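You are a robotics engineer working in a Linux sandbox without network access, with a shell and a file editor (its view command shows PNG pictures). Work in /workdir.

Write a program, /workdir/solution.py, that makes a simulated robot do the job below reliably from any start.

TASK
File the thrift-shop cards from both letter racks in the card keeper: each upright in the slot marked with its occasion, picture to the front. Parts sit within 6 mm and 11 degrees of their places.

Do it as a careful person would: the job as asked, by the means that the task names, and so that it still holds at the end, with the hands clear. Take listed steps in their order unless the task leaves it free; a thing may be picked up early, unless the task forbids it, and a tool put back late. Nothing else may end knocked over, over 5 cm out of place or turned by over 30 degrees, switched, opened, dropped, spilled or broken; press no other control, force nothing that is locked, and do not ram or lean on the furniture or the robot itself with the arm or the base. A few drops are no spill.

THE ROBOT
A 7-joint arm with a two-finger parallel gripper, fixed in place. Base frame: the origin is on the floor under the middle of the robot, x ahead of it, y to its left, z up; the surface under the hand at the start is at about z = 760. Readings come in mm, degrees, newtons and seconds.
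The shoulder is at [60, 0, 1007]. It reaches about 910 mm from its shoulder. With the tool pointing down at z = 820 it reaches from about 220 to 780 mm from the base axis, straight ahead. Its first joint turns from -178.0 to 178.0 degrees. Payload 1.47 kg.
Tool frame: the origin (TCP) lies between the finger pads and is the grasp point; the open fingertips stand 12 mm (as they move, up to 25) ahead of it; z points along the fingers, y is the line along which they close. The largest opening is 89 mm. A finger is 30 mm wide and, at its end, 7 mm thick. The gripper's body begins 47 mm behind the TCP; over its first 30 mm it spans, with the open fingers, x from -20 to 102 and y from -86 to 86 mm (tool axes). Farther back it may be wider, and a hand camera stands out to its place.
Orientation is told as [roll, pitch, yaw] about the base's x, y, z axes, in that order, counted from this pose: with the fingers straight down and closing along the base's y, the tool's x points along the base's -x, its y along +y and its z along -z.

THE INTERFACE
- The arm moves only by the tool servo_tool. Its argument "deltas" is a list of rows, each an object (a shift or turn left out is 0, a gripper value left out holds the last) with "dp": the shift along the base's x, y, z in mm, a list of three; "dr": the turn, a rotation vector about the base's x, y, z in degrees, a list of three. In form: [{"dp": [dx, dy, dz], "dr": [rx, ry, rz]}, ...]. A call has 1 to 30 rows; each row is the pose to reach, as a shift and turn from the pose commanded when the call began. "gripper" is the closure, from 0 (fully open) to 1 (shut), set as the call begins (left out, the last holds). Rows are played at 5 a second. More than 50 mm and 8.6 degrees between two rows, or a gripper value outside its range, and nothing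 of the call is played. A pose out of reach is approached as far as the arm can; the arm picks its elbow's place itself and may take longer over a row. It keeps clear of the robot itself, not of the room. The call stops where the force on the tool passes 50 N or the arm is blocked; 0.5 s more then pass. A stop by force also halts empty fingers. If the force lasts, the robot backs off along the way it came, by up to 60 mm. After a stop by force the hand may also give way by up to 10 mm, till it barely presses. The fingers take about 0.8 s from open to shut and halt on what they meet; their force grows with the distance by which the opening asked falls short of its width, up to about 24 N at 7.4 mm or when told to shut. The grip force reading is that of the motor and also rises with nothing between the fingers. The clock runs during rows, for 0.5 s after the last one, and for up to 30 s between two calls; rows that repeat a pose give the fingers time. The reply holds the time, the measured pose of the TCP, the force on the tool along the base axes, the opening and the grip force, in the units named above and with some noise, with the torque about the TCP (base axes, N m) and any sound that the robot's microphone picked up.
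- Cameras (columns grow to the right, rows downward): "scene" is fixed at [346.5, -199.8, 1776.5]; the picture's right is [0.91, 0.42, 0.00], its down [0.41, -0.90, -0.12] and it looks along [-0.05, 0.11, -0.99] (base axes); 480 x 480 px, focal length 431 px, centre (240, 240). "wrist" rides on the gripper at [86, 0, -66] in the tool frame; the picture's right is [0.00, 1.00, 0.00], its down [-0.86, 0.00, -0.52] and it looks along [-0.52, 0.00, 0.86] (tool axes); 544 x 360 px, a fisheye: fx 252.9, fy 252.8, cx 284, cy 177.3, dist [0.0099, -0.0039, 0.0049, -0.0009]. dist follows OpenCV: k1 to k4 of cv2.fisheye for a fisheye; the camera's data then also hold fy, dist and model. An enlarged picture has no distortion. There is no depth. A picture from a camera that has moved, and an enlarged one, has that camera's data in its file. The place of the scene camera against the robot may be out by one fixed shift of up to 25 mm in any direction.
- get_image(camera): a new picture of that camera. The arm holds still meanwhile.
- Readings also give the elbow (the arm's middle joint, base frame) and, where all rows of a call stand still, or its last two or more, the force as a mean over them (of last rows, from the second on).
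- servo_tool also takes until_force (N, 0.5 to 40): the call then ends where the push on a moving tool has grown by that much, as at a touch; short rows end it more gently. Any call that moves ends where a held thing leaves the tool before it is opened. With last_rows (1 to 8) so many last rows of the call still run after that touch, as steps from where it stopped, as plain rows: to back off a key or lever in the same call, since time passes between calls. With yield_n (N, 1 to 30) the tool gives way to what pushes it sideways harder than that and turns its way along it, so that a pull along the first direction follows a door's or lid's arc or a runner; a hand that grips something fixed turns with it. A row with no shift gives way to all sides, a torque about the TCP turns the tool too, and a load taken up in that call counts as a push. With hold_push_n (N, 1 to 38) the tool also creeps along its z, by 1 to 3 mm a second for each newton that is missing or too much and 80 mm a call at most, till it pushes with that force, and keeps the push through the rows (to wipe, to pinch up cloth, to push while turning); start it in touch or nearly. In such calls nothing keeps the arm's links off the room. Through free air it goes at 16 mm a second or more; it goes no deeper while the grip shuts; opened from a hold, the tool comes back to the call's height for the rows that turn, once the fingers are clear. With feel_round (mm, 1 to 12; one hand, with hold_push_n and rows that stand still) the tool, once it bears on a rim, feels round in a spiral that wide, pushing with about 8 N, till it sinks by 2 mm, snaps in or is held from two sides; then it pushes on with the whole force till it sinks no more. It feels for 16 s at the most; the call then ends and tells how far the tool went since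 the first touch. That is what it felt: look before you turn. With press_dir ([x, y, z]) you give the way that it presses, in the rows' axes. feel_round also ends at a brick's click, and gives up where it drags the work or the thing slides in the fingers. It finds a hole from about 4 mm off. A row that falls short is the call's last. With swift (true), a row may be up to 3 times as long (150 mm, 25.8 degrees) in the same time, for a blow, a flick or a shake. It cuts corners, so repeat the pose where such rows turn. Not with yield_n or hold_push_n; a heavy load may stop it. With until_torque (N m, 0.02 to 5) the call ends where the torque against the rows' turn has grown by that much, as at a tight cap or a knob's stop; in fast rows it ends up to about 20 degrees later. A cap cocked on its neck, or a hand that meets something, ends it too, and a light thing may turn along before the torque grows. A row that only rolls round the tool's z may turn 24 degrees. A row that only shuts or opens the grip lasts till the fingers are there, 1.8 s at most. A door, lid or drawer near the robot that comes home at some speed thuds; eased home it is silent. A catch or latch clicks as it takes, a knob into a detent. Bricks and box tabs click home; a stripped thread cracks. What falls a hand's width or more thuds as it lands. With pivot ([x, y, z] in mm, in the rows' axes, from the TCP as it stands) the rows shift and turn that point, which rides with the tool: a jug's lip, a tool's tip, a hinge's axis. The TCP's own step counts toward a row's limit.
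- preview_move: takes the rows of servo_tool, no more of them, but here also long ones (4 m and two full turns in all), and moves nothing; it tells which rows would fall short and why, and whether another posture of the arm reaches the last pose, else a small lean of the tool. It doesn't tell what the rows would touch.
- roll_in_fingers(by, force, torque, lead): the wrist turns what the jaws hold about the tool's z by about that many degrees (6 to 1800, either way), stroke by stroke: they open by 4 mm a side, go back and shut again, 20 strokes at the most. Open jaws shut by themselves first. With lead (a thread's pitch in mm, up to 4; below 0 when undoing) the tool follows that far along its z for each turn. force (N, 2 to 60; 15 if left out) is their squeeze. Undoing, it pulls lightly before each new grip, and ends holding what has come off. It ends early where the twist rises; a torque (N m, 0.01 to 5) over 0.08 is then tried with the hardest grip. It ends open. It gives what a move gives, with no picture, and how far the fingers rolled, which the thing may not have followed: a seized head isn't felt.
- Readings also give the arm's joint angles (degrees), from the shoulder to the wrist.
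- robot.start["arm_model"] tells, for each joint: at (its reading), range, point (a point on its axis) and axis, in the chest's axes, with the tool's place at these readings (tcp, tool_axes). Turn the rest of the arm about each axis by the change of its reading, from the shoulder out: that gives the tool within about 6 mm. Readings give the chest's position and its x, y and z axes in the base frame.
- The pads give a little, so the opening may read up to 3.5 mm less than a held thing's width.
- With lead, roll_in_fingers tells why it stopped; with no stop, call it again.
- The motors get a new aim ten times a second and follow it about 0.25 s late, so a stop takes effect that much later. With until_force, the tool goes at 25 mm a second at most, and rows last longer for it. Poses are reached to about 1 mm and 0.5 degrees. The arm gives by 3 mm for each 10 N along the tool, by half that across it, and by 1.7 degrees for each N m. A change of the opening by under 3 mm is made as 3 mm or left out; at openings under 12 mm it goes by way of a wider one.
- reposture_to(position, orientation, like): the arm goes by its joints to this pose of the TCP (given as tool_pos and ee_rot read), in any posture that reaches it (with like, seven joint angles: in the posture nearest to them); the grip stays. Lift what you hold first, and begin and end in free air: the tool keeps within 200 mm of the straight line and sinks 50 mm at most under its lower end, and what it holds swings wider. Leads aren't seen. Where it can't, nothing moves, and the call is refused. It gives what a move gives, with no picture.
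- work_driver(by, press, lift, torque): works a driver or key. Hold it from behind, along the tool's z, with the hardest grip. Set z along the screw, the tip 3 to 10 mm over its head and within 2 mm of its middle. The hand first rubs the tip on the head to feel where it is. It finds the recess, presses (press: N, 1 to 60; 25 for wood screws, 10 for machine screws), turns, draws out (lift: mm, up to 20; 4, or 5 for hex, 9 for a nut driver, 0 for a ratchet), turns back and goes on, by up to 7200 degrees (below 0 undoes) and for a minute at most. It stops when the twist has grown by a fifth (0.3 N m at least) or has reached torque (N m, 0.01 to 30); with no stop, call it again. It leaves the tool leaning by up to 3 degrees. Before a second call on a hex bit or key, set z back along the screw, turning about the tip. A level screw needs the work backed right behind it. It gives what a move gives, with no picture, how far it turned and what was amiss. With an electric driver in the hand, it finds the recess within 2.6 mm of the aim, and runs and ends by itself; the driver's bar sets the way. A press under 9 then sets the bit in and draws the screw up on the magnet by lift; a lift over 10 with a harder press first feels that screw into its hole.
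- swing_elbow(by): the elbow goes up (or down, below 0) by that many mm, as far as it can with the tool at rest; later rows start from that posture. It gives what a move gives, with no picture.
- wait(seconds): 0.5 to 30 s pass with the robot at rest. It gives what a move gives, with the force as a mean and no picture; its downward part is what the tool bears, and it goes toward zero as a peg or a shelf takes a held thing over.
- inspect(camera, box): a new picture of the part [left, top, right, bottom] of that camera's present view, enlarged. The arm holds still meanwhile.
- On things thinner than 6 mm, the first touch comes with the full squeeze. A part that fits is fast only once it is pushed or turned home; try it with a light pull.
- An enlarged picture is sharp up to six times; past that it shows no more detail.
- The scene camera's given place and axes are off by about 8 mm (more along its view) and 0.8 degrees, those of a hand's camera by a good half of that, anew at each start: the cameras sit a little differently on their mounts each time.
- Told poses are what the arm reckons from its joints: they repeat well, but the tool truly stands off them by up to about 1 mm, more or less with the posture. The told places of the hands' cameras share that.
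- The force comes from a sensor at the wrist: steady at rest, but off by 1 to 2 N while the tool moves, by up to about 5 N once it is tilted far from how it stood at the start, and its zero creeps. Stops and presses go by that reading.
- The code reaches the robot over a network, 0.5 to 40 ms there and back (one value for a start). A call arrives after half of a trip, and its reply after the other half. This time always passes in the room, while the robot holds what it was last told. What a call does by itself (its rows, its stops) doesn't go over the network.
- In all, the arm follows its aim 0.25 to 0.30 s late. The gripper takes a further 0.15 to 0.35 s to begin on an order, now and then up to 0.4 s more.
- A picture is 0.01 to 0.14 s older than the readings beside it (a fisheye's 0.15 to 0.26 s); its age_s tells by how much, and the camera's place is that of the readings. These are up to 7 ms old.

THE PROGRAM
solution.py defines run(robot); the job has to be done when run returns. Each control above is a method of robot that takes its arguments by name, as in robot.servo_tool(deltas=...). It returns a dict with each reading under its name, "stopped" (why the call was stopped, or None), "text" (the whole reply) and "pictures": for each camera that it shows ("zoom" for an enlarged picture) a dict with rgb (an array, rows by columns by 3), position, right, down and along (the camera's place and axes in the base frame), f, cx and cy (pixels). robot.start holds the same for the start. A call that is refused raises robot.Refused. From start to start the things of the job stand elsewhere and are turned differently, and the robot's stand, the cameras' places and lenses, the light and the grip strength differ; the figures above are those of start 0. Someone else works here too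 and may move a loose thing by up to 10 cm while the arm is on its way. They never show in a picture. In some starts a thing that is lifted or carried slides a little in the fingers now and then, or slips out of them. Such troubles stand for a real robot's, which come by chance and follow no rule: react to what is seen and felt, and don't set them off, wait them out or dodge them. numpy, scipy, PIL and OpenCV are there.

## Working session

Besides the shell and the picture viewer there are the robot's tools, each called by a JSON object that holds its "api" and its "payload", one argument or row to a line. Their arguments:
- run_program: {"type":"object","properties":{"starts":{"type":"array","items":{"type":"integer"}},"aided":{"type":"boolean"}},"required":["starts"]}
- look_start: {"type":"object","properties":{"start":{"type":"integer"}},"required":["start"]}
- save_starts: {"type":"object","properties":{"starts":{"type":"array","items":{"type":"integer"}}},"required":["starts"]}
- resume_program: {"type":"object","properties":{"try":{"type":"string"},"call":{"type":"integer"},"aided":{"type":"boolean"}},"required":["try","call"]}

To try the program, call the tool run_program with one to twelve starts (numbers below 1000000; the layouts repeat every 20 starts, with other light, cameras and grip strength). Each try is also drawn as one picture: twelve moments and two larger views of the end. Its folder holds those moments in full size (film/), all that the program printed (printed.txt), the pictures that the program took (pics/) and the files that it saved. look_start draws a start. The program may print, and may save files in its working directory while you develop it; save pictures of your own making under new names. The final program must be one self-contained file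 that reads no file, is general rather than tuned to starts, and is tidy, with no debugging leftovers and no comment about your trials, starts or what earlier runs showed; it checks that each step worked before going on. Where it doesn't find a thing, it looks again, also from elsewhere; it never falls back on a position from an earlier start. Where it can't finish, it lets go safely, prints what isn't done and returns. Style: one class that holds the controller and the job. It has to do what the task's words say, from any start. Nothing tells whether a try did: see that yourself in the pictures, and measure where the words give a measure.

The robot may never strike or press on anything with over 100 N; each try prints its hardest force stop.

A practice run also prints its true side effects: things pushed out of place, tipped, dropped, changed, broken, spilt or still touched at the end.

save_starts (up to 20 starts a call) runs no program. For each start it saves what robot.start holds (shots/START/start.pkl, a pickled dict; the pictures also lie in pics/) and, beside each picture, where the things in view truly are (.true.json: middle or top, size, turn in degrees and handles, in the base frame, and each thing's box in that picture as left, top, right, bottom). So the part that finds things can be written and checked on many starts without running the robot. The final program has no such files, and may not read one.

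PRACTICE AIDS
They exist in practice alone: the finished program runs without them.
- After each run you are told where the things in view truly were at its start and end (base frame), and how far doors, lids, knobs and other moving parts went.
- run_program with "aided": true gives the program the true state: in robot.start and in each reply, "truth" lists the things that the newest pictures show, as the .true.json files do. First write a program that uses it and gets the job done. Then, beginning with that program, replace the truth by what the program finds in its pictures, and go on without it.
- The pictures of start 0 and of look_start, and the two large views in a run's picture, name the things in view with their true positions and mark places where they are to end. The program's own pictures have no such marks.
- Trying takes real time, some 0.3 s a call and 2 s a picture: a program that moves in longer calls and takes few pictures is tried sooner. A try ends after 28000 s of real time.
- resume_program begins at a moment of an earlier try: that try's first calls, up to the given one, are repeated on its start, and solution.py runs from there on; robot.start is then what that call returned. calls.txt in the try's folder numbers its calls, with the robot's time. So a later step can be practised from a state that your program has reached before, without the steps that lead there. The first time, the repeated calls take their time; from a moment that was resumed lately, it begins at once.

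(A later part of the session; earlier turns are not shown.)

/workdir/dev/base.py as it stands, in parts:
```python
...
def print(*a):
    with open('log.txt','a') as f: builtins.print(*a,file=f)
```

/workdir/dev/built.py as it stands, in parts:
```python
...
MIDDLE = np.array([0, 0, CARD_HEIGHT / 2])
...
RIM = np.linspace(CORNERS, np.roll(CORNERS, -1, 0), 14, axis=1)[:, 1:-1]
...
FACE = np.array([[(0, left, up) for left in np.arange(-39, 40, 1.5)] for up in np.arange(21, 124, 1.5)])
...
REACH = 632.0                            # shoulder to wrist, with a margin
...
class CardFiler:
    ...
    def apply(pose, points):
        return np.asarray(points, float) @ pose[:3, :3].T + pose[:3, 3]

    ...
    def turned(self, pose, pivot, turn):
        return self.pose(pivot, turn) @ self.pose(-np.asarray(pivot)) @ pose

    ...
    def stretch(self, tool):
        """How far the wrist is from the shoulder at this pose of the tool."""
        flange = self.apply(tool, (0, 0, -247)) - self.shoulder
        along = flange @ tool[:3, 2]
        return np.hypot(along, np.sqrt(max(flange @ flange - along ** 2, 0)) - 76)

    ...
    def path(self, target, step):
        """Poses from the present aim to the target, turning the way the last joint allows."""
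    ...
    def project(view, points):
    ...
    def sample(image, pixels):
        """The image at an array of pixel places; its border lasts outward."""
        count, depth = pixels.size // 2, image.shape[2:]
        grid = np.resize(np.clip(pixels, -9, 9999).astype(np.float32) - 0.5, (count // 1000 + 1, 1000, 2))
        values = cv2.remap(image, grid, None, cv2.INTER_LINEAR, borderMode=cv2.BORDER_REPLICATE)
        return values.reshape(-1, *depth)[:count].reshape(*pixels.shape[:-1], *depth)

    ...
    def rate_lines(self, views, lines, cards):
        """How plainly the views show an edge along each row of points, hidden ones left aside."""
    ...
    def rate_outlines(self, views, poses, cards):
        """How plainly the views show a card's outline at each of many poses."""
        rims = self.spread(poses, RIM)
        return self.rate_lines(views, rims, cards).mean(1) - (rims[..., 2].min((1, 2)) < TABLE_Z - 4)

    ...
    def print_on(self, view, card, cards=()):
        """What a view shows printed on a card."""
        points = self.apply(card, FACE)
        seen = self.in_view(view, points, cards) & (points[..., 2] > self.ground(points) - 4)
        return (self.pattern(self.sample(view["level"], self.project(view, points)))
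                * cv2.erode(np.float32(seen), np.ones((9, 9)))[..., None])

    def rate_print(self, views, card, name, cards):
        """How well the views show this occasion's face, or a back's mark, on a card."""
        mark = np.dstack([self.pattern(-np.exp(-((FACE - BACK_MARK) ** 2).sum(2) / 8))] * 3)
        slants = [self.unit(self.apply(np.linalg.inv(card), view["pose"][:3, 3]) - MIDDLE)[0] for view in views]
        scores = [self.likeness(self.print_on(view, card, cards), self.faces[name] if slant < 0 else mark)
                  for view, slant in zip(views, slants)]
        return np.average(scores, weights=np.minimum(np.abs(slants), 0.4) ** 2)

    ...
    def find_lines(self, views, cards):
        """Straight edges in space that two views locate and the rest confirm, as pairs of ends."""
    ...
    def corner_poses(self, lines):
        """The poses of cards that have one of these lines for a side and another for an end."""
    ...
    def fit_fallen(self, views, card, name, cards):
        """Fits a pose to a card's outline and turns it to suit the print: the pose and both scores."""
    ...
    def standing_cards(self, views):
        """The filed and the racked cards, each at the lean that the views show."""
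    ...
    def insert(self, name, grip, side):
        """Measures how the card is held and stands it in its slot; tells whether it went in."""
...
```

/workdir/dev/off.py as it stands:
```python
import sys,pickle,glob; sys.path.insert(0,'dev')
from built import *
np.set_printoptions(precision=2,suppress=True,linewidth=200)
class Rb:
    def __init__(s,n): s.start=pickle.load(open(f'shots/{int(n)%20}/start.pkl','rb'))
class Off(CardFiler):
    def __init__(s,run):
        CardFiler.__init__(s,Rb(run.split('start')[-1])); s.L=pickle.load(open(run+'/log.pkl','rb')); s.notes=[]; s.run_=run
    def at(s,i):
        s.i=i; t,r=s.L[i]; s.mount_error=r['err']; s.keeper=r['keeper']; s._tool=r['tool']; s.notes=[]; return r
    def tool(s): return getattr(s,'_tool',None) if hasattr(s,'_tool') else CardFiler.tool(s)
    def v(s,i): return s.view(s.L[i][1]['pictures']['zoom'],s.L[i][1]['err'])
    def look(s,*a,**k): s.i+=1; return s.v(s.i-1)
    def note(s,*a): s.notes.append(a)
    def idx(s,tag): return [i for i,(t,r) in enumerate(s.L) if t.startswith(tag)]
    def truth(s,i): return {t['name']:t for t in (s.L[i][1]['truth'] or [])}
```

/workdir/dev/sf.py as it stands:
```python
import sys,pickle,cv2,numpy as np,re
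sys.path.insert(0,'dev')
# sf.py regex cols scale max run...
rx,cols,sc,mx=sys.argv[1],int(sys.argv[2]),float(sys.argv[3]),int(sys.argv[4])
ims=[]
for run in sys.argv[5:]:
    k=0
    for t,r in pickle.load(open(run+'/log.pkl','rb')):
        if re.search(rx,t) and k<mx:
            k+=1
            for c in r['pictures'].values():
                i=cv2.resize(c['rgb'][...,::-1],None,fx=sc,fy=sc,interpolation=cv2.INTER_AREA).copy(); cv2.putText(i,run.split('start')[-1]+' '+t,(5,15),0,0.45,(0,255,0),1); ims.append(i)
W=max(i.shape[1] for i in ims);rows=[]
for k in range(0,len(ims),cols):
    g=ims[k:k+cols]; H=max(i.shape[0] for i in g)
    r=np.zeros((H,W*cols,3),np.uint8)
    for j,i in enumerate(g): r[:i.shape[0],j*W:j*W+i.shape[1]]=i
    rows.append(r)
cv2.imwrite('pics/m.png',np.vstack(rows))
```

{"api": "run_program", "payload": {
  "starts": [41,43,44,45,49,42],
  "aided": true
}}

```text
start 41: the program ran to its end; ended at 630 s after 427 calls; force stops 0; side effects: none; picture: runs/014_start41/film.png
truly, at the start (base frame, mm): small halloween card middle [377.0, 229.0, 829.0], turned -96.0 degrees; small thank-you card middle [407.0, 225.0, 835.0], turned -96.0 degrees; small new home card middle [437.0, 222.0, 841.0], turned -96.0 degrees; small christmas card middle [467.0, 218.0, 847.0], turned -96.0 degrees; small new baby card middle [497.0, 215.0, 853.0], turned -96.0 degrees; small valentine card middle [527.0, 212.0, 859.0], turned -96.0 degrees; small wedding card middle [387.0, -303.0, 829.0], turned -88.0 degrees; small good luck card middle [417.0, -302.0, 835.0], turned -88.0 degrees; small birthday card middle [447.0, -301.0, 841.0], turned -88.0 degrees; small easter card middle [477.0, -300.0, 847.0], turned -88.0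 degrees; small get-well card middle [507.0, -299.0, 853.0], turned -88.0 degrees; card keeper middle [480.0, -40.0, 776.0], turned -90.0 degrees; short letter rack middle [441.0, -301.0, 786.0], turned -88.0 degrees
truly, at the end (base frame, mm): small halloween card middle [436.0, -92.0, 831.0], turned -90.0 degrees; small thank-you card middle [467.0, 13.0, 831.0], turned -90.0 degrees; small new home card middle [457.0, 107.0, 792.0], turned -89.0 degrees; small christmas card middle [466.0, 219.0, 847.0], turned -97.0 degrees; small new baby card middle [496.0, 215.0, 853.0], turned -97.0 degrees; small valentine card middle [526.0, 212.0, 859.0], turned -97.0 degrees; small wedding card middle [387.0, -303.0, 829.0], turned -88.0 degrees; small good luck card middle [417.0, -302.0, 835.0], turned -88.0 degrees; small birthday card middle [447.0, -301.0, 841.0], turned -88.0 degrees; small easter card middle [477.0, -300.0, 847.0], turned -88.0 degrees; small get-well card middle [507.0, -299.0, 853.0], turned -88.0 degrees; long letter rack middle [446.0, 221.0, 789.0], turned -97.0 degrees; white coffee mug middle [772.0, 145.0, 820.0], turned -83.0 degrees; card keeper middle [480.0, -40.0, 776.0], turned -90.0 degrees; red coaster middle [775.0, 164.0, 762.0], turned -90.0 degrees; clear plastic bag middle [701.0, 416.0, 762.0]
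truly, parts that move: front leaf of the gold-bordered star card turns from 0 (shut) to 180 (open) degrees: -0 at the start, -0 to -0 on the way, -0 at the end; front leaf of the bethlehem card turns from 0 (shut) to 180 (open) degrees: -0 at the start, -0 to -0 on the way, -0 at the end; front leaf of the navy silent night card turns from 0 (shut) to 180 (open) degrees: -0 at the start, -0 to -0 on the way, -0 at the end; journal cover turns from 0 (shut) to 192 (open) degrees: -0 at the start, -0 to -0 on the way, -0 at the end; front leaf of the blue best-wishes card turns from 0 (shut) to 180 (open) degrees: -0 at the start, -0 to -0 on the way, -0 at the end; flap of the kraft envelope turns from 0 (shut) to 180 (open) degrees: -0 at the start, -0 to -0 on the way, -0 at the end

start 43: the program ran to its end; ended at 709 s after 512 calls; force stops 0; side effects: none; picture: runs/014_start43/film.png
truly, at the start (base frame, mm): small halloween card middle [353.0, 269.0, 829.0], turned -77.0 degrees; small thank-you card middle [383.0, 276.0, 835.0], turned -77.0 degrees; small new home card middle [412.0, 283.0, 841.0], turned -77.0 degrees; small christmas card middle [441.0, 290.0, 847.0], turned -77.0 degrees; small new baby card middle [470.0, 296.0, 853.0], turned -77.0 degrees; small valentine card middle [500.0, 303.0, 859.0], turned -77.0 degrees; small wedding card middle [355.0, -256.0, 829.0], turned -97.0 degrees; small good luck card middle [385.0, -260.0, 835.0], turned -97.0 degrees; small birthday card middle [415.0, -263.0, 841.0], turned -97.0 degrees; small easter card middle [444.0, -267.0, 847.0], turned -97.0 degrees; small get-well card middle [474.0, -271.0, 853.0], turned -97.0 degrees; short letter rack middle [409.0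, -263.0, 786.0], turned -97.0 degrees; card keeper middle [480.0, 10.0, 776.0], turned -90.0 degrees; journal cover middle [632.0, -435.0, 799.0], turned to -0.0 degrees (shut 0.0, open 192.0); brown junk journal middle [638.0, -442.0, 779.0], turned -102.0 degrees; front leaf of the bethlehem card middle [762.0, -139.0, 772.0], turned to -0.0 degrees (shut 0.0, open 180.0)
truly, at the end (base frame, mm): small halloween card middle [353.0, 269.0, 829.0], turned -77.0 degrees; small thank-you card middle [383.0, 276.0, 835.0], turned -77.0 degrees; small new home card middle [412.0, 283.0, 841.0], turned -77.0 degrees; small christmas card middle [441.0, 290.0, 847.0], turned -77.0 degrees; small new baby card middle [470.0, 296.0, 853.0], turned -77.0 degrees; small valentine card middle [499.0, 304.0, 859.0], turned -77.0 degrees; small wedding card middle [526.0, 65.0, 831.0], turned -90.0 degrees; small good luck card middle [500.0, -42.0, 831.0], turned -90.0 degrees; small birthday card middle [525.0, 96.0, 835.0], turned -90.0 degrees; small easter card middle [444.0, -267.0, 847.0], turned -97.0 degrees; small get-well card middle [474.0, -271.0, 853.0], turned -97.0 degrees; card keeper middle [480.0, 10.0, 776.0], turned -90.0 degrees; long letter rack middle [421.0, 285.0, 789.0], turned -77.0 degrees
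truly, parts that move: journal cover turns from 0 (shut) to 192 (open) degrees: -0 at the start, -0 to -0 on the way, -0 at the end; front leaf of the bethlehem card turns from 0 (shut) to 180 (open) degrees: -0 at the start, -0 to -0 on the way, -0 at the end; front leaf of the gold-bordered star card turns from 0 (shut) to 180 (open) degrees: -0 at the start, -0 to -0 on the way, -0 at the end; front leaf of the navy silent night card turns from 0 (shut) to 180 (open) degrees: -0 at the start, -0 to -0 on the way, -0 at the end; front leaf of the blue best-wishes card turns from 0 (shut) to 180 (open) degrees: -0 at the start, -0 to -0 on the way, -0 at the end; flap of the kraft envelope turns from 0 (shut) to 180 (open) degrees: -0 at the start, -0 to -0 on the way, -0 at the end; front leaf of the blue holy night card turns from 0 (shut) to 180 (open) degrees: 0.1 at the start, 0.1 to 0.1 on the way, 0.1 at the end; front leaf of the birthday card turns from 0 (shut) to 180 (open) degrees: -0 at the start, -0 to -0 on the way, -0 at the end

start 44: the program ran to its end; ended at 366 s after 265 calls; force stops 0; side effects: none; picture: runs/014_start44/film.png
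truly, at the start (base frame, mm): small halloween card middle [356.0, 308.0, 829.0], turned -87.0 degrees; small thank-you card middle [386.0, 309.0, 835.0], turned -87.0 degrees; small new home card middle [416.0, 311.0, 841.0], turned -87.0 degrees; small christmas card middle [446.0, 312.0, 847.0], turned -87.0 degrees; small new baby card middle [476.0, 314.0, 853.0], turned -87.0 degrees; small valentine card middle [506.0, 315.0, 859.0], turned -87.0 degrees; small wedding card middle [376.0, -209.0, 829.0], turned -85.0 degrees; small good luck card middle [406.0, -206.0, 835.0], turned -85.0 degrees; small birthday card middle [436.0, -203.0, 841.0], turned -85.0 degrees; small easter card middle [466.0, -201.0, 847.0], turned -85.0 degrees; small get-well card middle [496.0, -198.0, 853.0], turned -85.0 degrees; long letter rack middle [425.0, 311.0, 789.0], turned -87.0 degrees; card keeper middle [480.0, 60.0, 776.0], turned -90.0 degrees; white coffee mug middle [772.0, 245.0, 820.0], turned -83.0 degrees
truly, at the end (base frame, mm): small halloween card middle [356.0, 308.0, 829.0], turned -87.0 degrees; small thank-you card middle [386.0, 309.0, 835.0], turned -87.0 degrees; small new home card middle [416.0, 311.0, 841.0], turned -87.0 degrees; small christmas card middle [446.0, 312.0, 847.0], turned -87.0 degrees; small new baby card middle [476.0, 314.0, 853.0], turned -87.0 degrees; small valentine card middle [506.0, 315.0, 859.0], turned -87.0 degrees; small wedding card middle [527.0, 113.0, 831.0], turned -90.0 degrees; small good luck card middle [496.0, 8.0, 831.0], turned -90.0 degrees; small birthday card middle [430.0, 113.0, 831.0], turned -90.0 degrees; small easter card middle [438.0, 68.0, 853.0], turned -91.0 degrees; small get-well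 card middle [495.0, -198.0, 853.0], turned -85.0 degrees; journal cover middle [632.0, -385.0, 799.0], turned to -0.0 degrees (shut 0.0, open 192.0); short letter rack middle [430.0, -204.0, 786.0], turned -85.0 degrees; brown junk journal middle [638.0, -392.0, 779.0], turned -102.0 degrees
truly, parts that move: front leaf of the bethlehem card turns from 0 (shut) to 180 (open) degrees: -0 at the start, -0 to -0 on the way, -0 at the end; front leaf of the gold-bordered star card turns from 0 (shut) to 180 (open) degrees: -0 at the start, -0 to -0 on the way, -0 at the end; front leaf of the navy silent night card turns from 0 (shut) to 180 (open) degrees: -0 at the start, -0 to -0 on the way, -0 at the end; journal cover turns from 0 (shut) to 192 (open) degrees: -0 at the start, -0 to -0 on the way, -0 at the end; front leaf of the blue best-wishes card turns from 0 (shut) to 180 (open) degrees: -0 at the start, -0 to -0 on the way, -0 at the end; front leaf of the blue holy night card turns from 0 (shut) to 180 (open) degrees: 0.1 at the start, 0.1 to 0.1 on the way, 0.1 at the end

start 45: the program ran to its end; ended at 455 s after 276 calls; force stops 0; side effects: none; picture: runs/014_start45/film.png
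truly, at the start (base frame, mm): small halloween card middle [355.0, 212.0, 829.0], turned -94.0 degrees; small thank-you card middle [385.0, 210.0, 835.0], turned -94.0 degrees; small new home card middle [415.0, 209.0, 841.0], turned -94.0 degrees; small christmas card middle [445.0, 207.0, 847.0], turned -94.0 degrees; small new baby card middle [475.0, 205.0, 853.0], turned -94.0 degrees; small valentine card middle [505.0, 203.0, 859.0], turned -94.0 degrees; small wedding card middle [354.0, -302.0, 829.0], turned -94.0 degrees; small good luck card middle [383.0, -304.0, 835.0], turned -94.0 degrees; small birthday card middle [413.0, -306.0, 841.0], turned -94.0 degrees; small easter card middle [443.0, -308.0, 847.0], turned -94.0 degrees; small get-well card middle [473.0, -310.0, 853.0], turned -94.0 degrees; long letter rack middle [424.0, 208.0, 789.0], turned -94.0 degrees; clear plastic bag middle [651.0, 416.0, 762.0]
truly, at the end (base frame, mm): small halloween card middle [387.0, -93.0, 831.0], turned -90.0 degrees; small thank-you card middle [417.0, 12.0, 831.0], turned -90.0 degrees; small new home card middle [477.0, -94.0, 831.0], turned -90.0 degrees; small christmas card middle [357.0, 12.0, 831.0], turned -90.0 degrees; small new baby card middle [507.0, 12.0, 831.0], turned -90.0 degrees; small valentine card middle [420.0, -93.0, 831.0], turned -90.0 degrees; small wedding card middle [477.0, 12.0, 831.0], turned -90.0 degrees; small good luck card middle [383.0, -304.0, 835.0], turned -94.0 degrees; small birthday card middle [413.0, -306.0, 841.0], turned -94.0 degrees; small easter card middle [443.0, -308.0, 847.0], turned -94.0 degrees; small get-well card middle [473.0, -310.0, 853.0], turned -94.0 degrees; card keeper middle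 [430.0, -40.0, 776.0], turned -90.0 degrees; long letter rack middle [424.0, 208.0, 789.0], turned -94.0 degrees; white coffee mug middle [722.0, 145.0, 820.0], turned -83.0 degrees; front leaf of the gold-bordered star card middle [735.0, -132.0, 768.0], turned to -0.0 degrees (shut 0.0, open 180.0); red coaster middle [725.0, 164.0, 762.0], turned -90.0 degrees
truly, parts that move: front leaf of the bethlehem card turns from 0 (shut) to 180 (open) degrees: -0 at the start, -0 to -0 on the way, -0 at the end; front leaf of the gold-bordered star card turns from 0 (shut) to 180 (open) degrees: -0 at the start, -0 to -0 on the way, -0 at the end; journal cover turns from 0 (shut) to 192 (open) degrees: -0 at the start, -0 to -0 on the way, -0 at the end; front leaf of the blue best-wishes card turns from 0 (shut) to 180 (open) degrees: -0 at the start, -0 to -0 on the way, -0 at the end; front leaf of the navy silent night card turns from 0 (shut) to 180 (open) degrees: -0 at the start, -0 to -0 on the way, -0 at the end; flap of the cream envelope turns from 0 (shut) to 180 (open) degrees: 0.3 at the start, 0.3 to 0.3 on the way, 0.3 at the end

start 49: the program ran to its end; ended at 295 s after 180 calls; force stops 0; side effects: none; picture: runs/014_start49/film.png
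truly, at the start (base frame, mm): small halloween card middle [368.0, 314.0, 829.0], turned -62.0 degrees; small thank-you card middle [394.0, 328.0, 835.0], turned -62.0 degrees; small new home card middle [421.0, 342.0, 841.0], turned -62.0 degrees; small christmas card middle [447.0, 357.0, 847.0], turned -62.0 degrees; small new baby card middle [474.0, 371.0, 853.0], turned -62.0 degrees; small valentine card middle [500.0, 385.0, 859.0], turned -62.0 degrees; small wedding card middle [363.0, -207.0, 829.0], turned -82.0 degrees; small good luck card middle [393.0, -203.0, 835.0], turned -82.0 degrees; small birthday card middle [423.0, -199.0, 841.0], turned -82.0 degrees; small easter card middle [452.0, -195.0, 847.0], turned -82.0 degrees; small get-well card middle [482.0, -191.0, 853.0], turned -82.0 degrees; long letter rack middle [429.0, 347.0, 789.0], turned -62.0 degrees; card keeper middle [480.0, 60.0, 776.0], turned -90.0 degrees
truly, at the end (base frame, mm): small halloween card middle [368.0, 314.0, 829.0], turned -62.0 degrees; small thank-you card middle [394.0, 328.0, 835.0], turned -62.0 degrees; small new home card middle [421.0, 342.0, 841.0], turned -62.0 degrees; small christmas card middle [447.0, 357.0, 847.0], turned -62.0 degrees; small new baby card middle [474.0, 371.0, 853.0], turned -62.0 degrees; small valentine card middle [500.0, 385.0, 859.0], turned -62.0 degrees; small wedding card middle [527.0, 113.0, 831.0], turned -90.0 degrees; small good luck card middle [500.0, 8.0, 831.0], turned -90.0 degrees; small birthday card middle [437.0, 113.0, 831.0], turned -90.0 degrees; small easter card middle [407.0, 8.0, 831.0], turned -90.0 degrees; small get-well card middle [482.0, -191.0, 853.0], turned -82.0 degrees; card keeper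 middle [480.0, 60.0, 776.0], turned -90.0 degrees; short letter rack middle [417.0, -200.0, 786.0], turned -82.0 degrees
truly, parts that move: front leaf of the gold-bordered star card turns from 0 (shut) to 180 (open) degrees: -0 at the start, -0 to -0 on the way, -0 at the end; front leaf of the bethlehem card turns from 0 (shut) to 180 (open) degrees: -0 at the start, -0 to -0 on the way, -0 at the end; front leaf of the navy silent night card turns from 0 (shut) to 180 (open) degrees: -0 at the start, -0 to -0 on the way, -0 at the end; journal cover turns from 0 (shut) to 192 (open) degrees: -0 at the start, -0 to -0 on the way, -0 at the end; front leaf of the blue best-wishes card turns from 0 (shut) to 180 (open) degrees: -0 at the start, -0 to -0 on the way, -0 at the end; third journal page turns from 0 (shut) to 178 (open) degrees: -0 at the start, -0 to -0 on the way, -0 at the end; front leaf of the blue holy night card turns from 0 (shut) to 180 (open) degrees: 0.1 at the start, 0.1 to 0.1 on the way, 0.1 at the end; flap of the kraft envelope turns from 0 (shut) to 180 (open) degrees: -0 at the start, -0 to -0 on the way, -0 at the end

start 42: the program ran to its end; ended at 249 s after 152 calls; force stops 0; side effects: none; picture: runs/014_start42/film.png
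truly, at the start (base frame, mm): small halloween card middle [201.0, 593.0, 829.0], turned -56.0 degrees; small thank-you card middle [226.0, 610.0, 835.0], turned -56.0 degrees; small new home card middle [251.0, 627.0, 841.0], turned -56.0 degrees; small christmas card middle [276.0, 644.0, 847.0], turned -56.0 degrees; small new baby card middle [301.0, 660.0, 853.0], turned -56.0 degrees; small valentine card middle [326.0, 677.0, 859.0], turned -56.0 degrees; small wedding card middle [548.0, 179.0, 829.0], turned -35.0 degrees; small good luck card middle [565.0, 204.0, 835.0], turned -35.0 degrees; small birthday card middle [583.0, 228.0, 841.0], turned -35.0 degrees; small easter card middle [600.0, 253.0, 847.0], turned -35.0 degrees; small get-well card middle [617.0, 277.0, 853.0], turned -35.0 degrees; short letter rack middle [579.0, 224.0, 786.0], turned -35.0 degrees
truly, at the end (base frame, mm): small halloween card middle [201.0, 593.0, 829.0], turned -56.0 degrees; small thank-you card middle [226.0, 610.0, 835.0], turned -56.0 degrees; small new home card middle [251.0, 627.0, 841.0], turned -56.0 degrees; small christmas card middle [276.0, 644.0, 847.0], turned -56.0 degrees; small new baby card middle [301.0, 660.0, 853.0], turned -56.0 degrees; small valentine card middle [326.0, 677.0, 859.0], turned -56.0 degrees; small wedding card middle [433.0, 524.0, 831.0], turned -45.0 degrees; small good luck card middle [487.0, 428.0, 831.0], turned -45.0 degrees; small birthday card middle [371.0, 459.0, 831.0], turned -45.0 degrees; small easter card middle [600.0, 253.0, 847.0], turned -35.0 degrees; small get-well card middle [617.0, 277.0, 853.0], turned -35.0 degrees; card keeper middle [438.0, 453.0, 776.0], turned -45.0 degrees; long letter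 rack middle [259.0, 632.0, 789.0], turned -56.0 degrees; short letter rack middle [579.0, 223.0, 786.0], turned -35.0 degrees
truly, parts that move: front leaf of the bethlehem card turns from 0 (shut) to 180 (open) degrees: -0 at the start, -0 to -0 on the way, -0 at the end; front leaf of the gold-bordered star card turns from 0 (shut) to 180 (open) degrees: -0 at the start, -0 to -0 on the way, -0 at the end; journal cover turns from 0 (shut) to 192 (open) degrees: -0 at the start, -0 to -0 on the way, -0 at the end; front leaf of the blue best-wishes card turns from 0 (shut) to 180 (open) degrees: -0 at the start, -0 to -0 on the way, -0 at the end; third journal page turns from 0 (shut) to 178 (open) degrees: -0 at the start, -0 to -0 on the way, -0 at the end
```

```bash
cd /workdir; for n in 41 43; do echo "## $n"; sed -n '/^DROP/,$p' runs/014_start$n/log.txt | grep -v "    fallen" | cut -c1-220; done
```

```text
## 41
DROP 3 new home leg 1 3 8 time 168.0
find_fallen new home 172.0 [ 460.67   37.41 1060.11]
  FALLEN new home true [ 37.97 140.46  -0.41] 90 err [-0.33  0.52 -0.8 ] 90.7
    plan {'merit': np.float64(6.229388995930419), 'angle': 45, 'depth': 24, 'room': np.float64(5.796536557302659), 'scoop': 45} 45 [493.96  -8.88 768.11  -0.04]
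  PICK failed 235.3
find_fallen new home 237.7 [516.25 101.58 792.34]
  FALLEN new home true [ 26.96 146.45  -0.41] 90 err [-0.73  1.36 -0.45] 90.0
    plan {'merit': np.float64(6.160089404286528), 'angle': 30, 'depth': 24, 'room': np.float64(7.208561179615799), 'scoop': 45} 45 [553.91 -70.05 768.11  -0.04]
  PICK failed 298.8
find_fallen new home 301.2 [505.66 108.4  792.72]
  FALLEN new home true [ 18.96 147.45  -0.41] 90 err [ 0.06  1.32 -0.49] 89.6
    plan {'merit': np.float64(7.52951049979089), 'angle': 15, 'depth': 24, 'room': np.float64(5.054336148585151), 'scoop': 45} 45 [553.91 -70.05 768.11  -0.04]
  PICK failed 363.7
find_fallen new home 365.9 [497.61 109.35 791.98]
  FALLEN new home true [  9.96 147.44  -0.41] 90 err [-2.28  0.59 -1.81] 92.7
    plan {'merit': np.float64(4.601771130944141), 'angle': 30, 'depth': 16, 'room': np.float64(4.25339676768607), 'scoop': 45} 45 [403.91 -69.94 768.11  -0.04]
  PICK failed 429.3
find_fallen new home 431.7 [487.34 108.77 794.34]
  FALLEN new home true [  3.96 147.44  -0.41] 90 err [-1.79  1.51 -0.75] 90.3
    plan {'merit': np.float64(6.164394071468739), 'angle': 0, 'depth': 24, 'room': np.float64(3.052519810868745), 'scoop': 45} 45 [523.96  -8.91 768.11  -0.04]
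  PICK failed 496.7
find_fallen new home 498.9 [482.36 109.55 793.8 ]
  FALLEN new home true [ -6.04 147.43  -0.41] 90 err [-0.76 -1.46 -0.15] 90.3
    plan {'merit': np.float64(5.137919167811402), 'angle': 0, 'depth': 24, 'room': np.float64(2.0296964454138333), 'scoop': 45} 45 [523.96  -8.91 768.11  -0.04]
  PICK failed 560.9
find_fallen new home 563.1 [472.81 106.53 792.72]
  FALLEN new home true [-16.04 147.42  -0.41] 90 err [-2.2   0.63 -0.49] 89.7
    plan {'merit': np.float64(4.007277664070616), 'angle': 0, 'depth': 11, 'room': np.float64(2.3158740500200565), 'scoop': 45} 45 [493.96  -8.88 768.11  -0.04]
  PICK failed 626.9
RETRIEVE new home False 629.1
done 2 630.3
## 43
DROP 3 birthday leg 1 0 8 time 310.6
find_fallen birthday 314.5 [ 427.4  -185.73 1059.98]
  FALLEN birthday true [ -11.82 -155.8     1.72] 66 err [ 0.16 -0.92 -0.38] 66.1
    plan {'merit': np.float64(7.924948920249378), 'angle': -15, 'depth': 16, 'room': np.float64(5.5776887184301245), 'scoop': 30} 45 [525.74  84.26 767.98   0.02]
  PICK failed 374.2
find_fallen birthday 376.4 [ 470.   -145.94  793.84]
  FALLEN birthday true [  -9.82 -156.8     0.72] 66 err [-0.13 -1.27  0.13] 65.8
    plan {'merit': np.float64(8.623629460606066), 'angle': 15, 'depth': 16, 'room': np.float64(6.136414128064473), 'scoop': 15} 45 [525.74  84.26 767.98   0.02]
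  STOP 457.2 [526.2, 150.8, 912.8] {'until_force': 2.5} stopped in row 11: the force on the tool changed by as much as was asked; the commanded po
    depth [17.55]
  STOP 472.0 [525.4, 152.8, 912.9] {'until_force': 2.5} stopped in row 11: the force on the tool changed by as much as was asked; the commanded po
    depth [17.76]
  STOP 488.0 [526.6, 147.2, 912.1] {'until_force': 2.5} stopped in row 12: the force on the tool changed by as much as was asked; the commanded po
    depth [16.51]
  STOP 503.9 [526.3, 156.6, 912.6] {'until_force': 2.5} stopped in row 12: the force on the tool changed by as much as was asked; the commanded po
    depth [17.35]
  STOP 520.1 [525.2, 143.9, 911.6] {'until_force': 2.5} stopped in row 13: the force on the tool changed by as much as was asked; the commanded po
    depth [16.23]
  STOP 538.5 [525.7, 151.1, 912.3] {'until_force': 2.5} stopped in row 12: the force on the tool changed by as much as was asked; the commanded po
    depth [16.71]
  STOP 541.1 [525.5, 150.9, 912.7] {'until_force': 2.5} stopped in row 5: the force on the tool changed by as much as was asked; the commanded pos
find_fallen birthday 547.9 [525.5  173.06 951.87]
  FALLEN birthday true [44.26 86.18 42.72] 66 err None None
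find_fallen birthday 599.9 [ 472.15 -146.55  793.37]
  FALLEN birthday true [44.26 86.18 42.72] 66 err None None
find_fallen birthday 654.3 [480.77   9.8  792.28]
  FALLEN birthday true [44.26 86.18 42.72] 66 err None None
RETRIEVE birthday False 706.7
done 1 708.7
```

```bash
cd /workdir; for n in 44 45 49 42; do echo "## $n"; sed -n '/^DROP/,$p' runs/014_start$n/log.txt | grep -v "    fallen" | cut -c1-220; done
```

```text
## 44
DROP 4 easter leg 2 0 3 time 210.9
find_fallen easter 214.8 [ 428.91   37.99 1060.22]
  FALLEN easter true [-41.13   6.75  60.48] 19 err None None
find_fallen easter 262.6 [479.08  60.94 792.52]
  FALLEN easter true [-41.13   6.75  60.48] 19 err None None
find_fallen easter 310.8 [ 459.24 -200.42  783.9 ]
  FALLEN easter true [-41.13   6.75  60.48] 19 err None None
RETRIEVE easter False 363.7
done 3 365.7
## 45
DROP 7 wedding leg 1 6 8 time 370.7
find_fallen wedding 374.6 [ 430.28   -5.96 1060.15]
  FALLEN wedding true [-10.27 -38.04  62.55] 9 err [-0.82 -0.48  0.79] 9.0
    plan {'merit': np.float64(11.376161174483874), 'angle': 0, 'depth': 16, 'room': np.float64(7.256588692492983), 'scoop': 0} 0 [475.28  11.54 768.15  -0.01]
    depth [0.4]
    fit [ 3.2 -1.2 -0.4  2. ] [0.76 0.44 0.81 0.53]
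    title wedding [0.81 0.35 1.  ]
card wedding  err [-0.74 -0.65  0.66] -0.4
    lean [3.21]
  FILED wedding True [ 2.  -0.5] 1 [768.0, 895.0] bias None
RETRIEVE wedding True 452.9
done 7 454.9
## 49
DROP 4 easter leg 1 6 8 time 211.3
find_fallen easter 215.4 [ 479.92   95.   1060.09]
  FALLEN easter true [ 12.09 -10.    60.61] 18 err [-0.95  0.17  0.38] 18.6
    plan {'merit': np.float64(11.256992780229174), 'angle': 0, 'depth': 16, 'room': np.float64(7.27110956866693), 'scoop': 0} 0 [404.91   7.51 768.09  -0.01]
    depth [-0.44]
    fit [ 2.9 -0.8 -0.   1.4] [0.61 0.45 0.78 0.66]
    title easter [0.88 0.32 1.  ]
card easter  err [-0.76 -0.29  0.59] -0.0
    lean [2.9]
  FILED easter True [2.  0.5] 1 [768.0, 895.0] bias None
RETRIEVE easter True 292.6
done 4 294.6
## 42
DROP 3 birthday leg 0 3 4 time 160.4
find_fallen birthday 164.3 [ 580.86  220.78 1060.15]
  FALLEN birthday true [ -65.67 -256.45   48.55] 1 err [-0.6  -2.77 -0.25] 1.9
    plan {'merit': np.float64(11.999755394446533), 'angle': 0, 'depth': 33, 'room': np.float64(10.0), 'scoop': 0} 0 [370.79 456.75 768.15  45.09]
    depth [-0.61]
    fit [ 2.9 -1.6 -0.   1.2] [0.76 0.31 0.83 0.64]
    title birthday [ 0.85  0.44 -0.25]
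card birthday  err [-0.18 -3.29  0.66] 0.1
    lean [2.9]
  FILED birthday True [ 1.87 -0.88] 1 [768.0, 895.0] bias None
RETRIEVE birthday True 246.7
done 3 248.7
```

```bash
cd /workdir; sed -n '/^DROP/,$p' runs/014_start44/log.txt | head -16 | cut -c1-200; echo; grep -n "" runs/014_start41/moves.txt | awk -F'[: ]' '$2>218 && $2<238' | cut -c1-260; python3 dev/sf.py 'look_around' 4 0.6 12 runs/014_start44
```

```text
DROP 4 easter leg 2 0 3 time 210.9
find_fallen easter 214.8 [ 428.91   37.99 1060.22]
    fallen [437.77  69.11 855.04] [0.46] [-0.01  0.08  0.05  0.  ]
    fallen [ 417.69 -213.29  794.48] [0.35] [-0.   -0.   -0.05 -0.04]
    fallen [511.11   0.54 789.56] [0.31] [-0.03  0.   -0.   -0.  ]
    fallen [466.34   4.13 790.16] [0.33] [-0.15 -0.08  0.    0.04]
    fallen [447.01  23.4  790.23] [0.34] [-0.01  0.01 -0.05 -0.09]
    fallen [447.66  99.19 791.65] [0.33] [ 0.    0.02 -0.06 -0.03]
    fallen [ 442.55 -209.93  800.93] [0.31] [ 0.    0.   -0.11 -0.06]
    fallen [ 426.35 -194.06  801.88] [0.32] [-0.05  0.05 -0.2  -0.03]
    fallen [438.1   68.52 854.39] [0.32] [0.07 0.01 0.01 0.12]
    fallen [ 429.91 -199.17  799.94] [0.21] [-0.04  0.04 -0.07 -0.05]
    fallen [466.33   2.26 789.74] [0.2] [ 0.01  0.01 -0.07 -0.2 ]
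  FALLEN easter true [-41.13   6.75  60.48] 19 err None None
find_fallen easter 262.6 [479.08  60.94 792.52]
    fallen [437.72  68.7  853.47] [0.42] [-0.03  0.08  0.09 -0.  ]

87:225.0 28 {'until_force': 4} [609.5, 100.3, 830.4] [-45.2, -0.2, -139.8] err [ 0.4  -0.09  0.23] [-0.48 -0.06 -0.2 ] [-0.2, -0.1, 0.2] 26.9 [-156.0, -64.9, 125.9, 63.6, 68.8, 114.7, -63.9] 599 None
88:227.8 11 {'until_force': 3} [588.2, 124.8, 799.5] [-45.2, -0.2, -139.8] err [-0.   -0.66  0.04] [-0.48 -0.06 -0.2 ] [-0.2, 0.0, 0.1] 26.9 [-150.1, -63.2, 127.3, 73.3, 68.0, 108.9, -66.6] 576 None
89:229.3 5 {} [588.3, 124.8, 811.1] [-45.7, -0.1, -139.8] err [ 0.07 -0.33  0.28] [ 0.02  0.01 -0.27] [-0.1, 0.0, 0.0] 26.9 [-150.2, -62.3, 127.0, 73.0, 67.8, 110.1, -66.1] 576 None
90:231.3 4 {'gripper': 1.0} [588.3, 124.9, 811.4] [-45.9, -0.3, -140.0] err [ 0.14 -0.59  0.12] [0.22 0.01 0.01] [0.2, 1.0, 1.6] 4.5 [-150.4, -62.4, 127.1, 72.8, 67.9, 110.4, -65.7] 576 None
91:233.1 4 {'gripper': 0.8539325842696629} [588.2, 125.0, 810.7] [-45.6, -0.2, -139.8] err [ 0.13 -0.19  0.71] [-0.08 -0.06 -0.2 ] [-0.1, 0.0, -0.1] 12.8 [-150.2, -62.4, 127.0, 73.0, 67.7, 110.1, -66.0] 576 None
92:235.3 8 {} [609.1, 100.0, 842.0] [-45.6, -0.2, -139.8] err [-0.1   0.18  0.53] [-0.08 -0.06 -0.2 ] [-0.1, 0.1, 0.2] 12.8 [-156.8, -63.5, 127.1, 63.1, 67.5, 115.2, -63.1] 600 None
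93:237.7 9 {} [608.7, 100.6, 1084.0] [-40.4, 8.5, -139.6] err [-0.04 -0.66  0.71] [-0.28  0.07 -0.11] [0.2, 0.1, -0.1] 12.8 [-162.3, -47.7, 122.8, 46.8, 71.2, 129.3, -50.2] 629 None
```

View /workdir/pics/m.png

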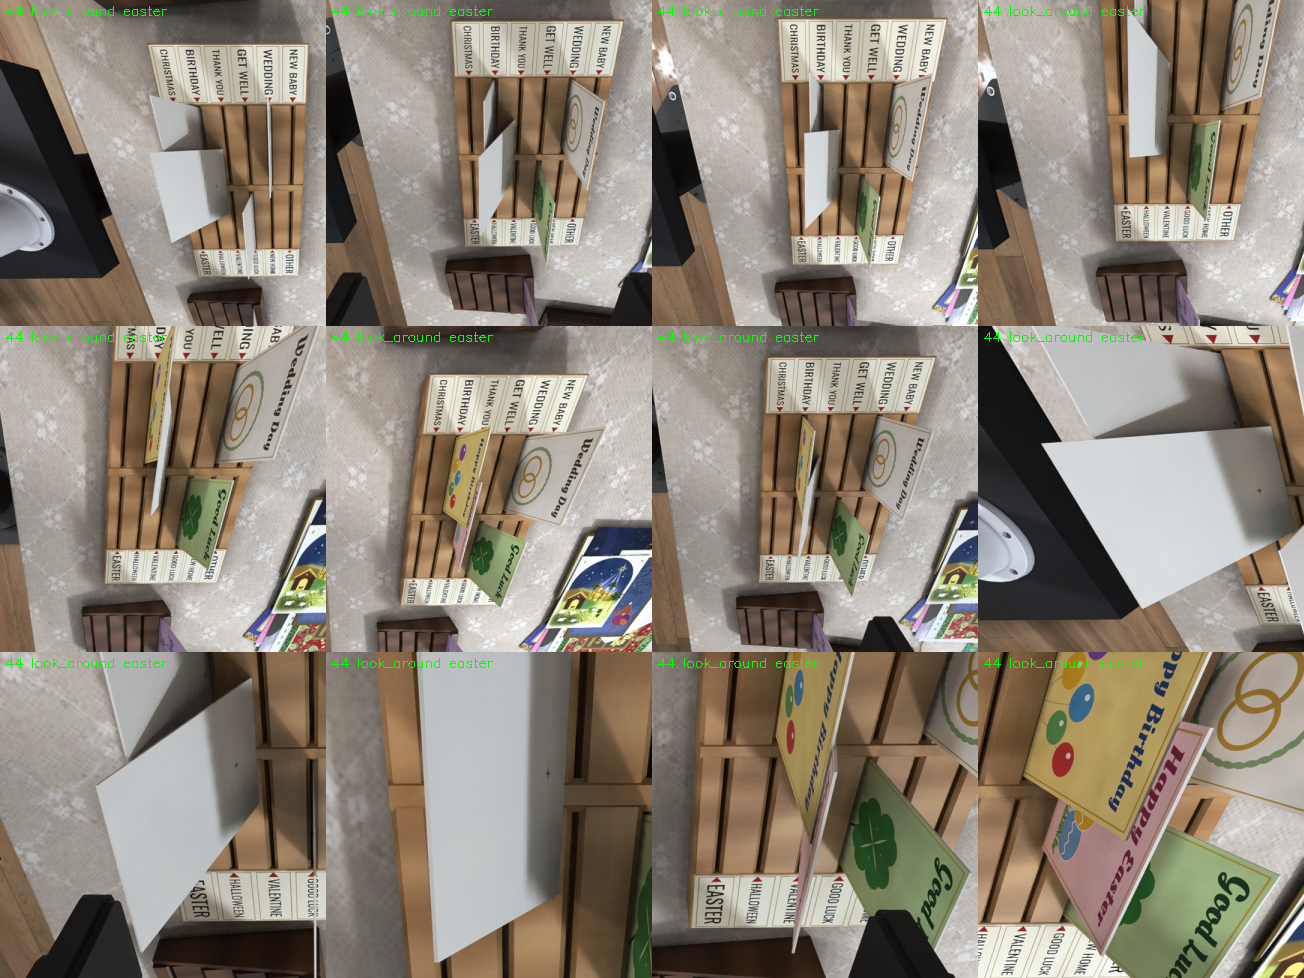

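```bash
cd /workdir; cat > dev/tf2.py <<'E'
import time
from off import *
class F(Off):
    def reaches(s,*poses): return all(s.stretch(p)<=REACH+8 for p in poses)
def events(run):
    f=F(run)
    for i,(tag,r) in enumerate(f.L):
        if 'state' in r:
            st=r['state']; f.at(i); f.racks=st['racks']; f.racked=st['racked']; f.faces=st['faces']; f.filed=st['filed']; f.slot_of=st['slot_of']
            wide=[f.v(j) for j in range(i,i+7)]; close=[f.v(j) for j in range(i+7,min(i+12,len(f.L)))]
            yield f,st,wide,close,st['T'].get(f"small {st['name']} card")
def draw(f,v,cards,lines=()):
    i=v['rgb'][...,::-1].astype(np.uint8).copy()
    for l in lines: p=f.project(v,l); cv2.line(i,tuple(p[0].astype(int)),tuple(p[1].astype(int)),(255,0,0),1)
    for k,c in enumerate(cards): cv2.polylines(i,[f.project(v,f.apply(c,[(0,-44.5,0),(0,44.5,0),(0,44.5,127),(0,0,127),(0,0,117),(0,0,127),(0,-44.5,127)])).round().astype(np.int32)],True,(0,255,0) if k==0 else (0,0,255),1)
    return i
def first(f,views,name,cards):
    poses = f.corner_poses(f.find_lines(views, cards))
    poses = poses[np.argsort(-f.rate_outlines(views, poses, []))[:3000]]
    taken, fits = [f.apply(card, MIDDLE) for card in cards], []
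    for pose in poses[np.argsort(-f.rate_outlines(views, poses, cards))]:
        if len(fits) < 8 and all(np.linalg.norm(f.apply(pose, MIDDLE) - at) > 9 for at in taken):
            taken.append(f.apply(pose, MIDDLE))
            fits.append(f.fit_fallen(views, pose, name, cards))
    return sorted(fits, key=lambda fit: -sum(fit[1:]))
E
cat > /tmp/a.py <<'E'
import sys; sys.path.insert(0,'dev')
from tf2 import *
f,st,wide,close,t=next(events('runs/014_start44')); name=st['name']
cards=f.standing_cards(wide); fits=first(f,wide,name,cards); c=f.fit_fallen(close,fits[0][0],name,cards)[0]
if c[2,2]<0: c=c@f.turned(np.eye(4),MIDDLE,(180,0,0))
if c[:3,0]@f.keeper[:3,0]<0: c=c@f.turned(np.eye(4),MIDDLE,(0,0,180))
pickle.dump((c,cards),open('/tmp/c44.pkl','wb'))
row=[];row2=[]
for v in close:
    row.append(cv2.resize(f.sample(v['rgb'],f.project(v,f.apply(c,FACE)))[::-1,::-1,::-1],None,fx=3,fy=3)); p=f.print_on(v,c,cards); row2.append(cv2.resize(128+400*p[::-1,::-1,::-1],None,fx=3,fy=3))
    print(f.rate_print([v],c,name,cards), f.rate_lines([v],f.apply(c,RIM),cards))
row.append(cv2.resize(128+400*f.faces[name][::-1,::-1,::-1],None,fx=3,fy=3)); row2.append(row[-1])
a=np.vstack([np.hstack(row),np.hstack(row2)]).clip(0,255).astype(np.uint8)
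b=np.hstack([cv2.resize(draw(f,v,[c]+cards),(317,317)) for v in (close[0],close[1],close[4])]); 
cv2.imwrite('pics/m.png',np.vstack([a[:,:951],b]))
E
python3 /tmp/a.py
```

```text
0.07896144262113831 [0.31 0.58 0.67 0.5 ]
0.08744775679876589 [0.27 0.46 0.38 0.45]
0.08734763050249207 [0.29 0.   0.39 0.48]
0.21020273864269257 [0.   0.15 0.46 0.04]
0.280921995639801 [0.03 0.06 0.6  0.3 ]
```

View /workdir/pics/m.png

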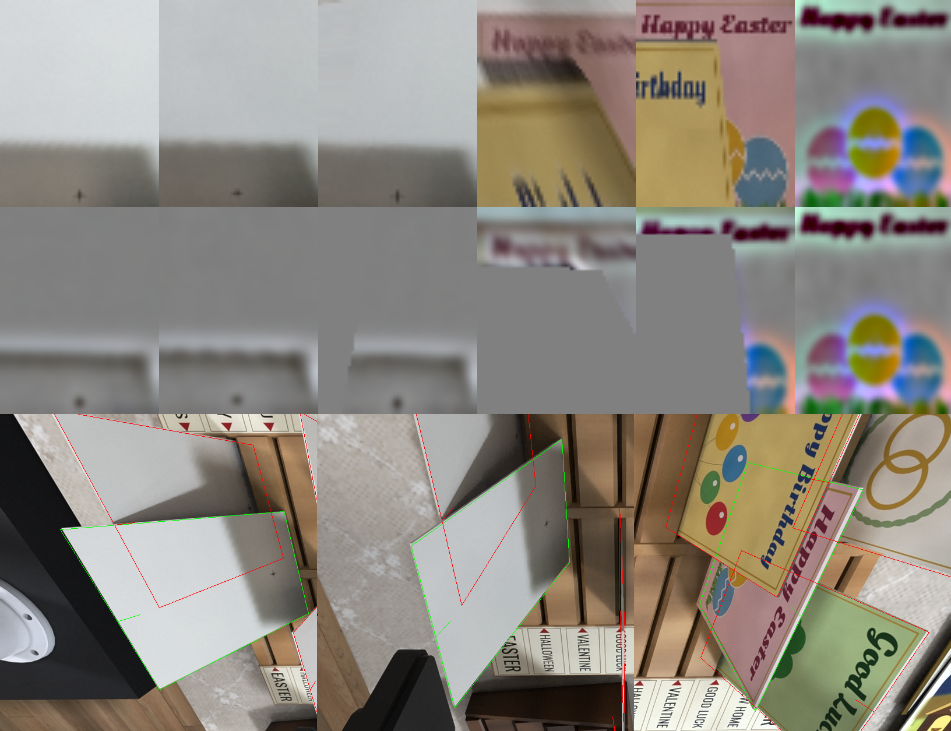

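```bash
cd /workdir; sed -n '1,/^DROP/p' runs/014_start43/log.txt | cut -c1-200; grep -h "FILED\|card None\|STRAI" runs/014_*/log.txt | cut -c1-100; python3 dev/sf.py 'look_at_card' 4 0.6 8 runs/014_start43
```

```text
calib True [12, 12, 12, 12, 12, 12] [-0.56  1.69  3.67] [-0.28 -0.    0.  ] [480.0, 10.0, 776.0]
    keeper [480.74  10.31 792.28   0.02]
    rack [0.41 0.52 0.64 0.7  0.55 0.38] [361.09 268.37 891.98  14.02]
    rack [0.45 0.53 0.52 0.56 0.52 0.02] [ 361.53 -255.56  891.98   -7.98]
    fit [ 0.4 -1.6  1.4  6.4] [0.04 0.43 0.62 0.27]
    title wedding [0.82 0.35 1.25]
card wedding  err [-0.27  0.83 -0.15] 0.4
    grip 0 0
    keeper [480.7   10.46 792.28  -0.  ]
    pinch [0.7]
    foot [61.2] [100] [0.23]
    hold [18.11  0.26  0.19]
    holderr [ 0.05  0.28 -1.21] 0 0.4
  STOP 81.6 [525.8, 63.3, 921.6] {'until_force': 2.5} stopped in row 9: the held thing left the tool; the commanded pose is now the measured one
find_fallen wedding 85.7 [525.8  63.3 921.6]
    fallen [497.61  67.23 790.59] [0.38] [ 0.02 -0.02 -0.   -0.26]
    fallen [481.43  47.97 789.58] [0.39] [ 0.    0.04 -0.12 -0.03]
    fallen [526.95  64.83 853.13] [0.38] [ 0.04  0.01 -0.17  0.09]
    fallen [450.23  47.87 789.86] [0.37] [ 0.01  0.03 -0.1  -0.02]
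    fallen [467.35 -48.37 789.84] [0.36] [-0.22 -0.1  -0.06  0.  ]
    fallen [483.41 -50.69 789.84] [0.37] [ 0.    0.01 -0.03 -0.07]
    fallen [513.18 -27.31 790.32] [0.4] [-0.   -0.02 -0.   -0.05]
    fallen [497.2  -46.71 791.02] [0.35] [-0.21 -0.11 -0.05 -0.04]
    fallen [527.27  64.   852.97] [0.22] [ 0.02 -0.08 -0.11  0.03]
    fallen [481.66  46.61 789.45] [0.3] [ 0.03 -0.   -0.05 -0.09]
    fallen [498.14  67.17 788.16] [0.25] [ 0.09  0.   -0.03 -0.15]
  FALLEN wedding true [46.3  54.54 38.72] 1 err None None
find_fallen wedding 134.2 [480.7   10.46 792.28]
    fallen [450.19  48.05 790.66] [0.39] [ 0.01  0.02 -0.09 -0.04]
    fallen [481.78  48.42 789.92] [0.37] [-0.01  0.02 -0.1  -0.04]
    fallen [467.31 -48.21 789.48] [0.37] [-0.23 -0.1  -0.06  0.  ]
    fallen [497.51 -47.43 790.22] [0.36] [-0.26 -0.09 -0.06 -0.02]
    fallen [452.67 -26.34 791.5 ] [0.41] [-0.04 -0.   -0.02  0.  ]
    fallen [451.96  76.96 789.91] [0.36] [ 0.02  0.   -0.06 -0.05]
    fallen [481.63  76.75 789.72] [0.34] [-0.05 -0.05  0.    0.  ]
    fallen [481.19 -27.45 790.17] [0.4] [ 0.01  0.01 -0.04 -0.05]
    fallen [451.91 -26.95 790.8 ] [0.32] [ 0.01 -0.02 -0.01 -0.04]
    fallen [481.57 -27.79 790.22] [0.33] [ 0.    0.01 -0.05 -0.02]
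    fallen [449.65  47.7  789.81] [0.28] [ 0.03  0.   -0.03 -0.08]
  FALLEN wedding true [46.3  54.54 38.72] 1 err None None
find_fallen wedding 184.1 [ 349.   -254.47  765.71]
    fallen [ 386.05 -259.07  852.56] [0.27] [ 0.05 -0.01 -0.24 -0.09]
    fallen [ 588.97 -440.13  799.41] [0.23] [-0.12  0.03 -0.01  0.03]
    fallen [ 451.73 -102.07  789.81] [0.23] [ 0.09  0.06 -0.02 -0.02]
    fallen [ 412.42 -253.82  795.82] [0.21] [-0.    0.   -0.11 -0.06]
    fallen [ 410.32 -272.95  788.8 ] [0.21] [ 0.   -0.23  0.    0.  ]
    fallen [434.42 -82.91 792.87] [0.2] [0.05 0.01 0.11 0.07]
    fallen [ 254.27 -208.38  819.95] [0.2] [ 0.05 -0.13  0.04 -0.03]
    fallen [ 409.55 -270.47  796.61] [0.21] [-0.04 -0.23  0.   -0.02]
    fallen [ 451.78 -102.    788.8 ] [0.2] [ 0.08  0.12  0.   -0.05]
    fallen [ 386.25 -258.61  852.84] [0.13] [-0.04 -0.01 -0.09 -0.04]
    fallen [434.44 -82.38 791.68] [0.2] [0.11 0.08 0.03 0.1 ]
  FALLEN wedding true [46.3  54.54 38.72] 1 err None None
RETRIEVE wedding False 233.2
    rack [0.01 0.54 0.53 0.56 0.5  0.03] [ 362.52 -255.69  891.98   -7.98]
    fit [-0.1 -0.8  1.3  5.8] [0.8  0.43 0.72 0.67]
    title good luck [0.93 0.44 0.25]
card good luck  err [ 0.64  0.43 -0.13] 0.3
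    grip 0 0
    keeper [480.77   9.8  792.28   0.02]
    pinch [0.77]
    foot [55.27] [90] [0.22]
    hold [ 0.61 -0.2   0.05]
    holderr [-0.05 -0.24 -1.31] 0 0.4
    depth [-1.09]
    fit [ 3.4 -2.8 -0.   1.4] [0.7  0.35 0.57 0.41]
    title good luck [0.93 0.44 3.5 ]
card good luck  err [0.62 0.01 0.52] 0.0
    lean [3.4]
  FILED good luck True [2.  0.5] 2 [768.0, 895.0] bias None
    fit [-0.3  0.   1.3  6. ] [0.21 0.32 0.73 0.73]
    title birthday [0.83 0.43 0.  ]
card birthday  err [ 0.09 -0.2  -0.16] 0.3
    grip 0 0
DROP 3 birthday leg 1 0 8 time 310.6
  FILED halloween True [1.  0.5] 0 [768.0, 895.0] bias None
  FILED thank-you True [2.  0.5] 1 [768.0, 895.0] bias None
  FILED wedding True [1.67 1.24] 1 [768.0, 895.0] bias None
  FILED good luck True [1.97 0.17] 1 [768.0, 895.0] bias None
  FILED birthday True [ 1.87 -0.88] 1 [768.0, 895.0] bias None
  FILED good luck True [2.  0.5] 2 [768.0, 895.0] bias None
  FILED wedding True [2.  0.5] 1 [768.0, 895.0] bias None
  FILED good luck True [1.  0.5] 0 [768.0, 895.0] bias None
  FILED birthday True [1.  0.5] 1 [768.0, 895.0] bias None
  FILED halloween True [ 2.  -0.5] 1 [768.0, 895.0] bias None
  FILED thank-you True [ 2.  -0.5] 1 [768.0, 895.0] bias None
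  FILED new home True [ 2.  -1.5] 1 [768.0, 895.0] bias None
  FILED christmas True [ 2.  -0.5] 1 [768.0, 895.0] bias None
  FILED new baby True [ 2.  -0.5] 1 [768.0, 895.0] bias None
  FILED valentine True [ 2.  -0.5] 2 [768.0, 895.0] bias None
  FILED wedding True [ 2.  -0.5] 1 [768.0, 895.0] bias None
  FILED wedding True [2.  0.5] 2 [768.0, 895.0] bias None
  FILED good luck True [2.  0.5] 1 [768.0, 895.0] bias None
  FILED birthday True [2.  0.5] 1 [768.0, 895.0] bias None
  FILED easter True [2.  0.5] 1 [768.0, 895.0] bias None
```

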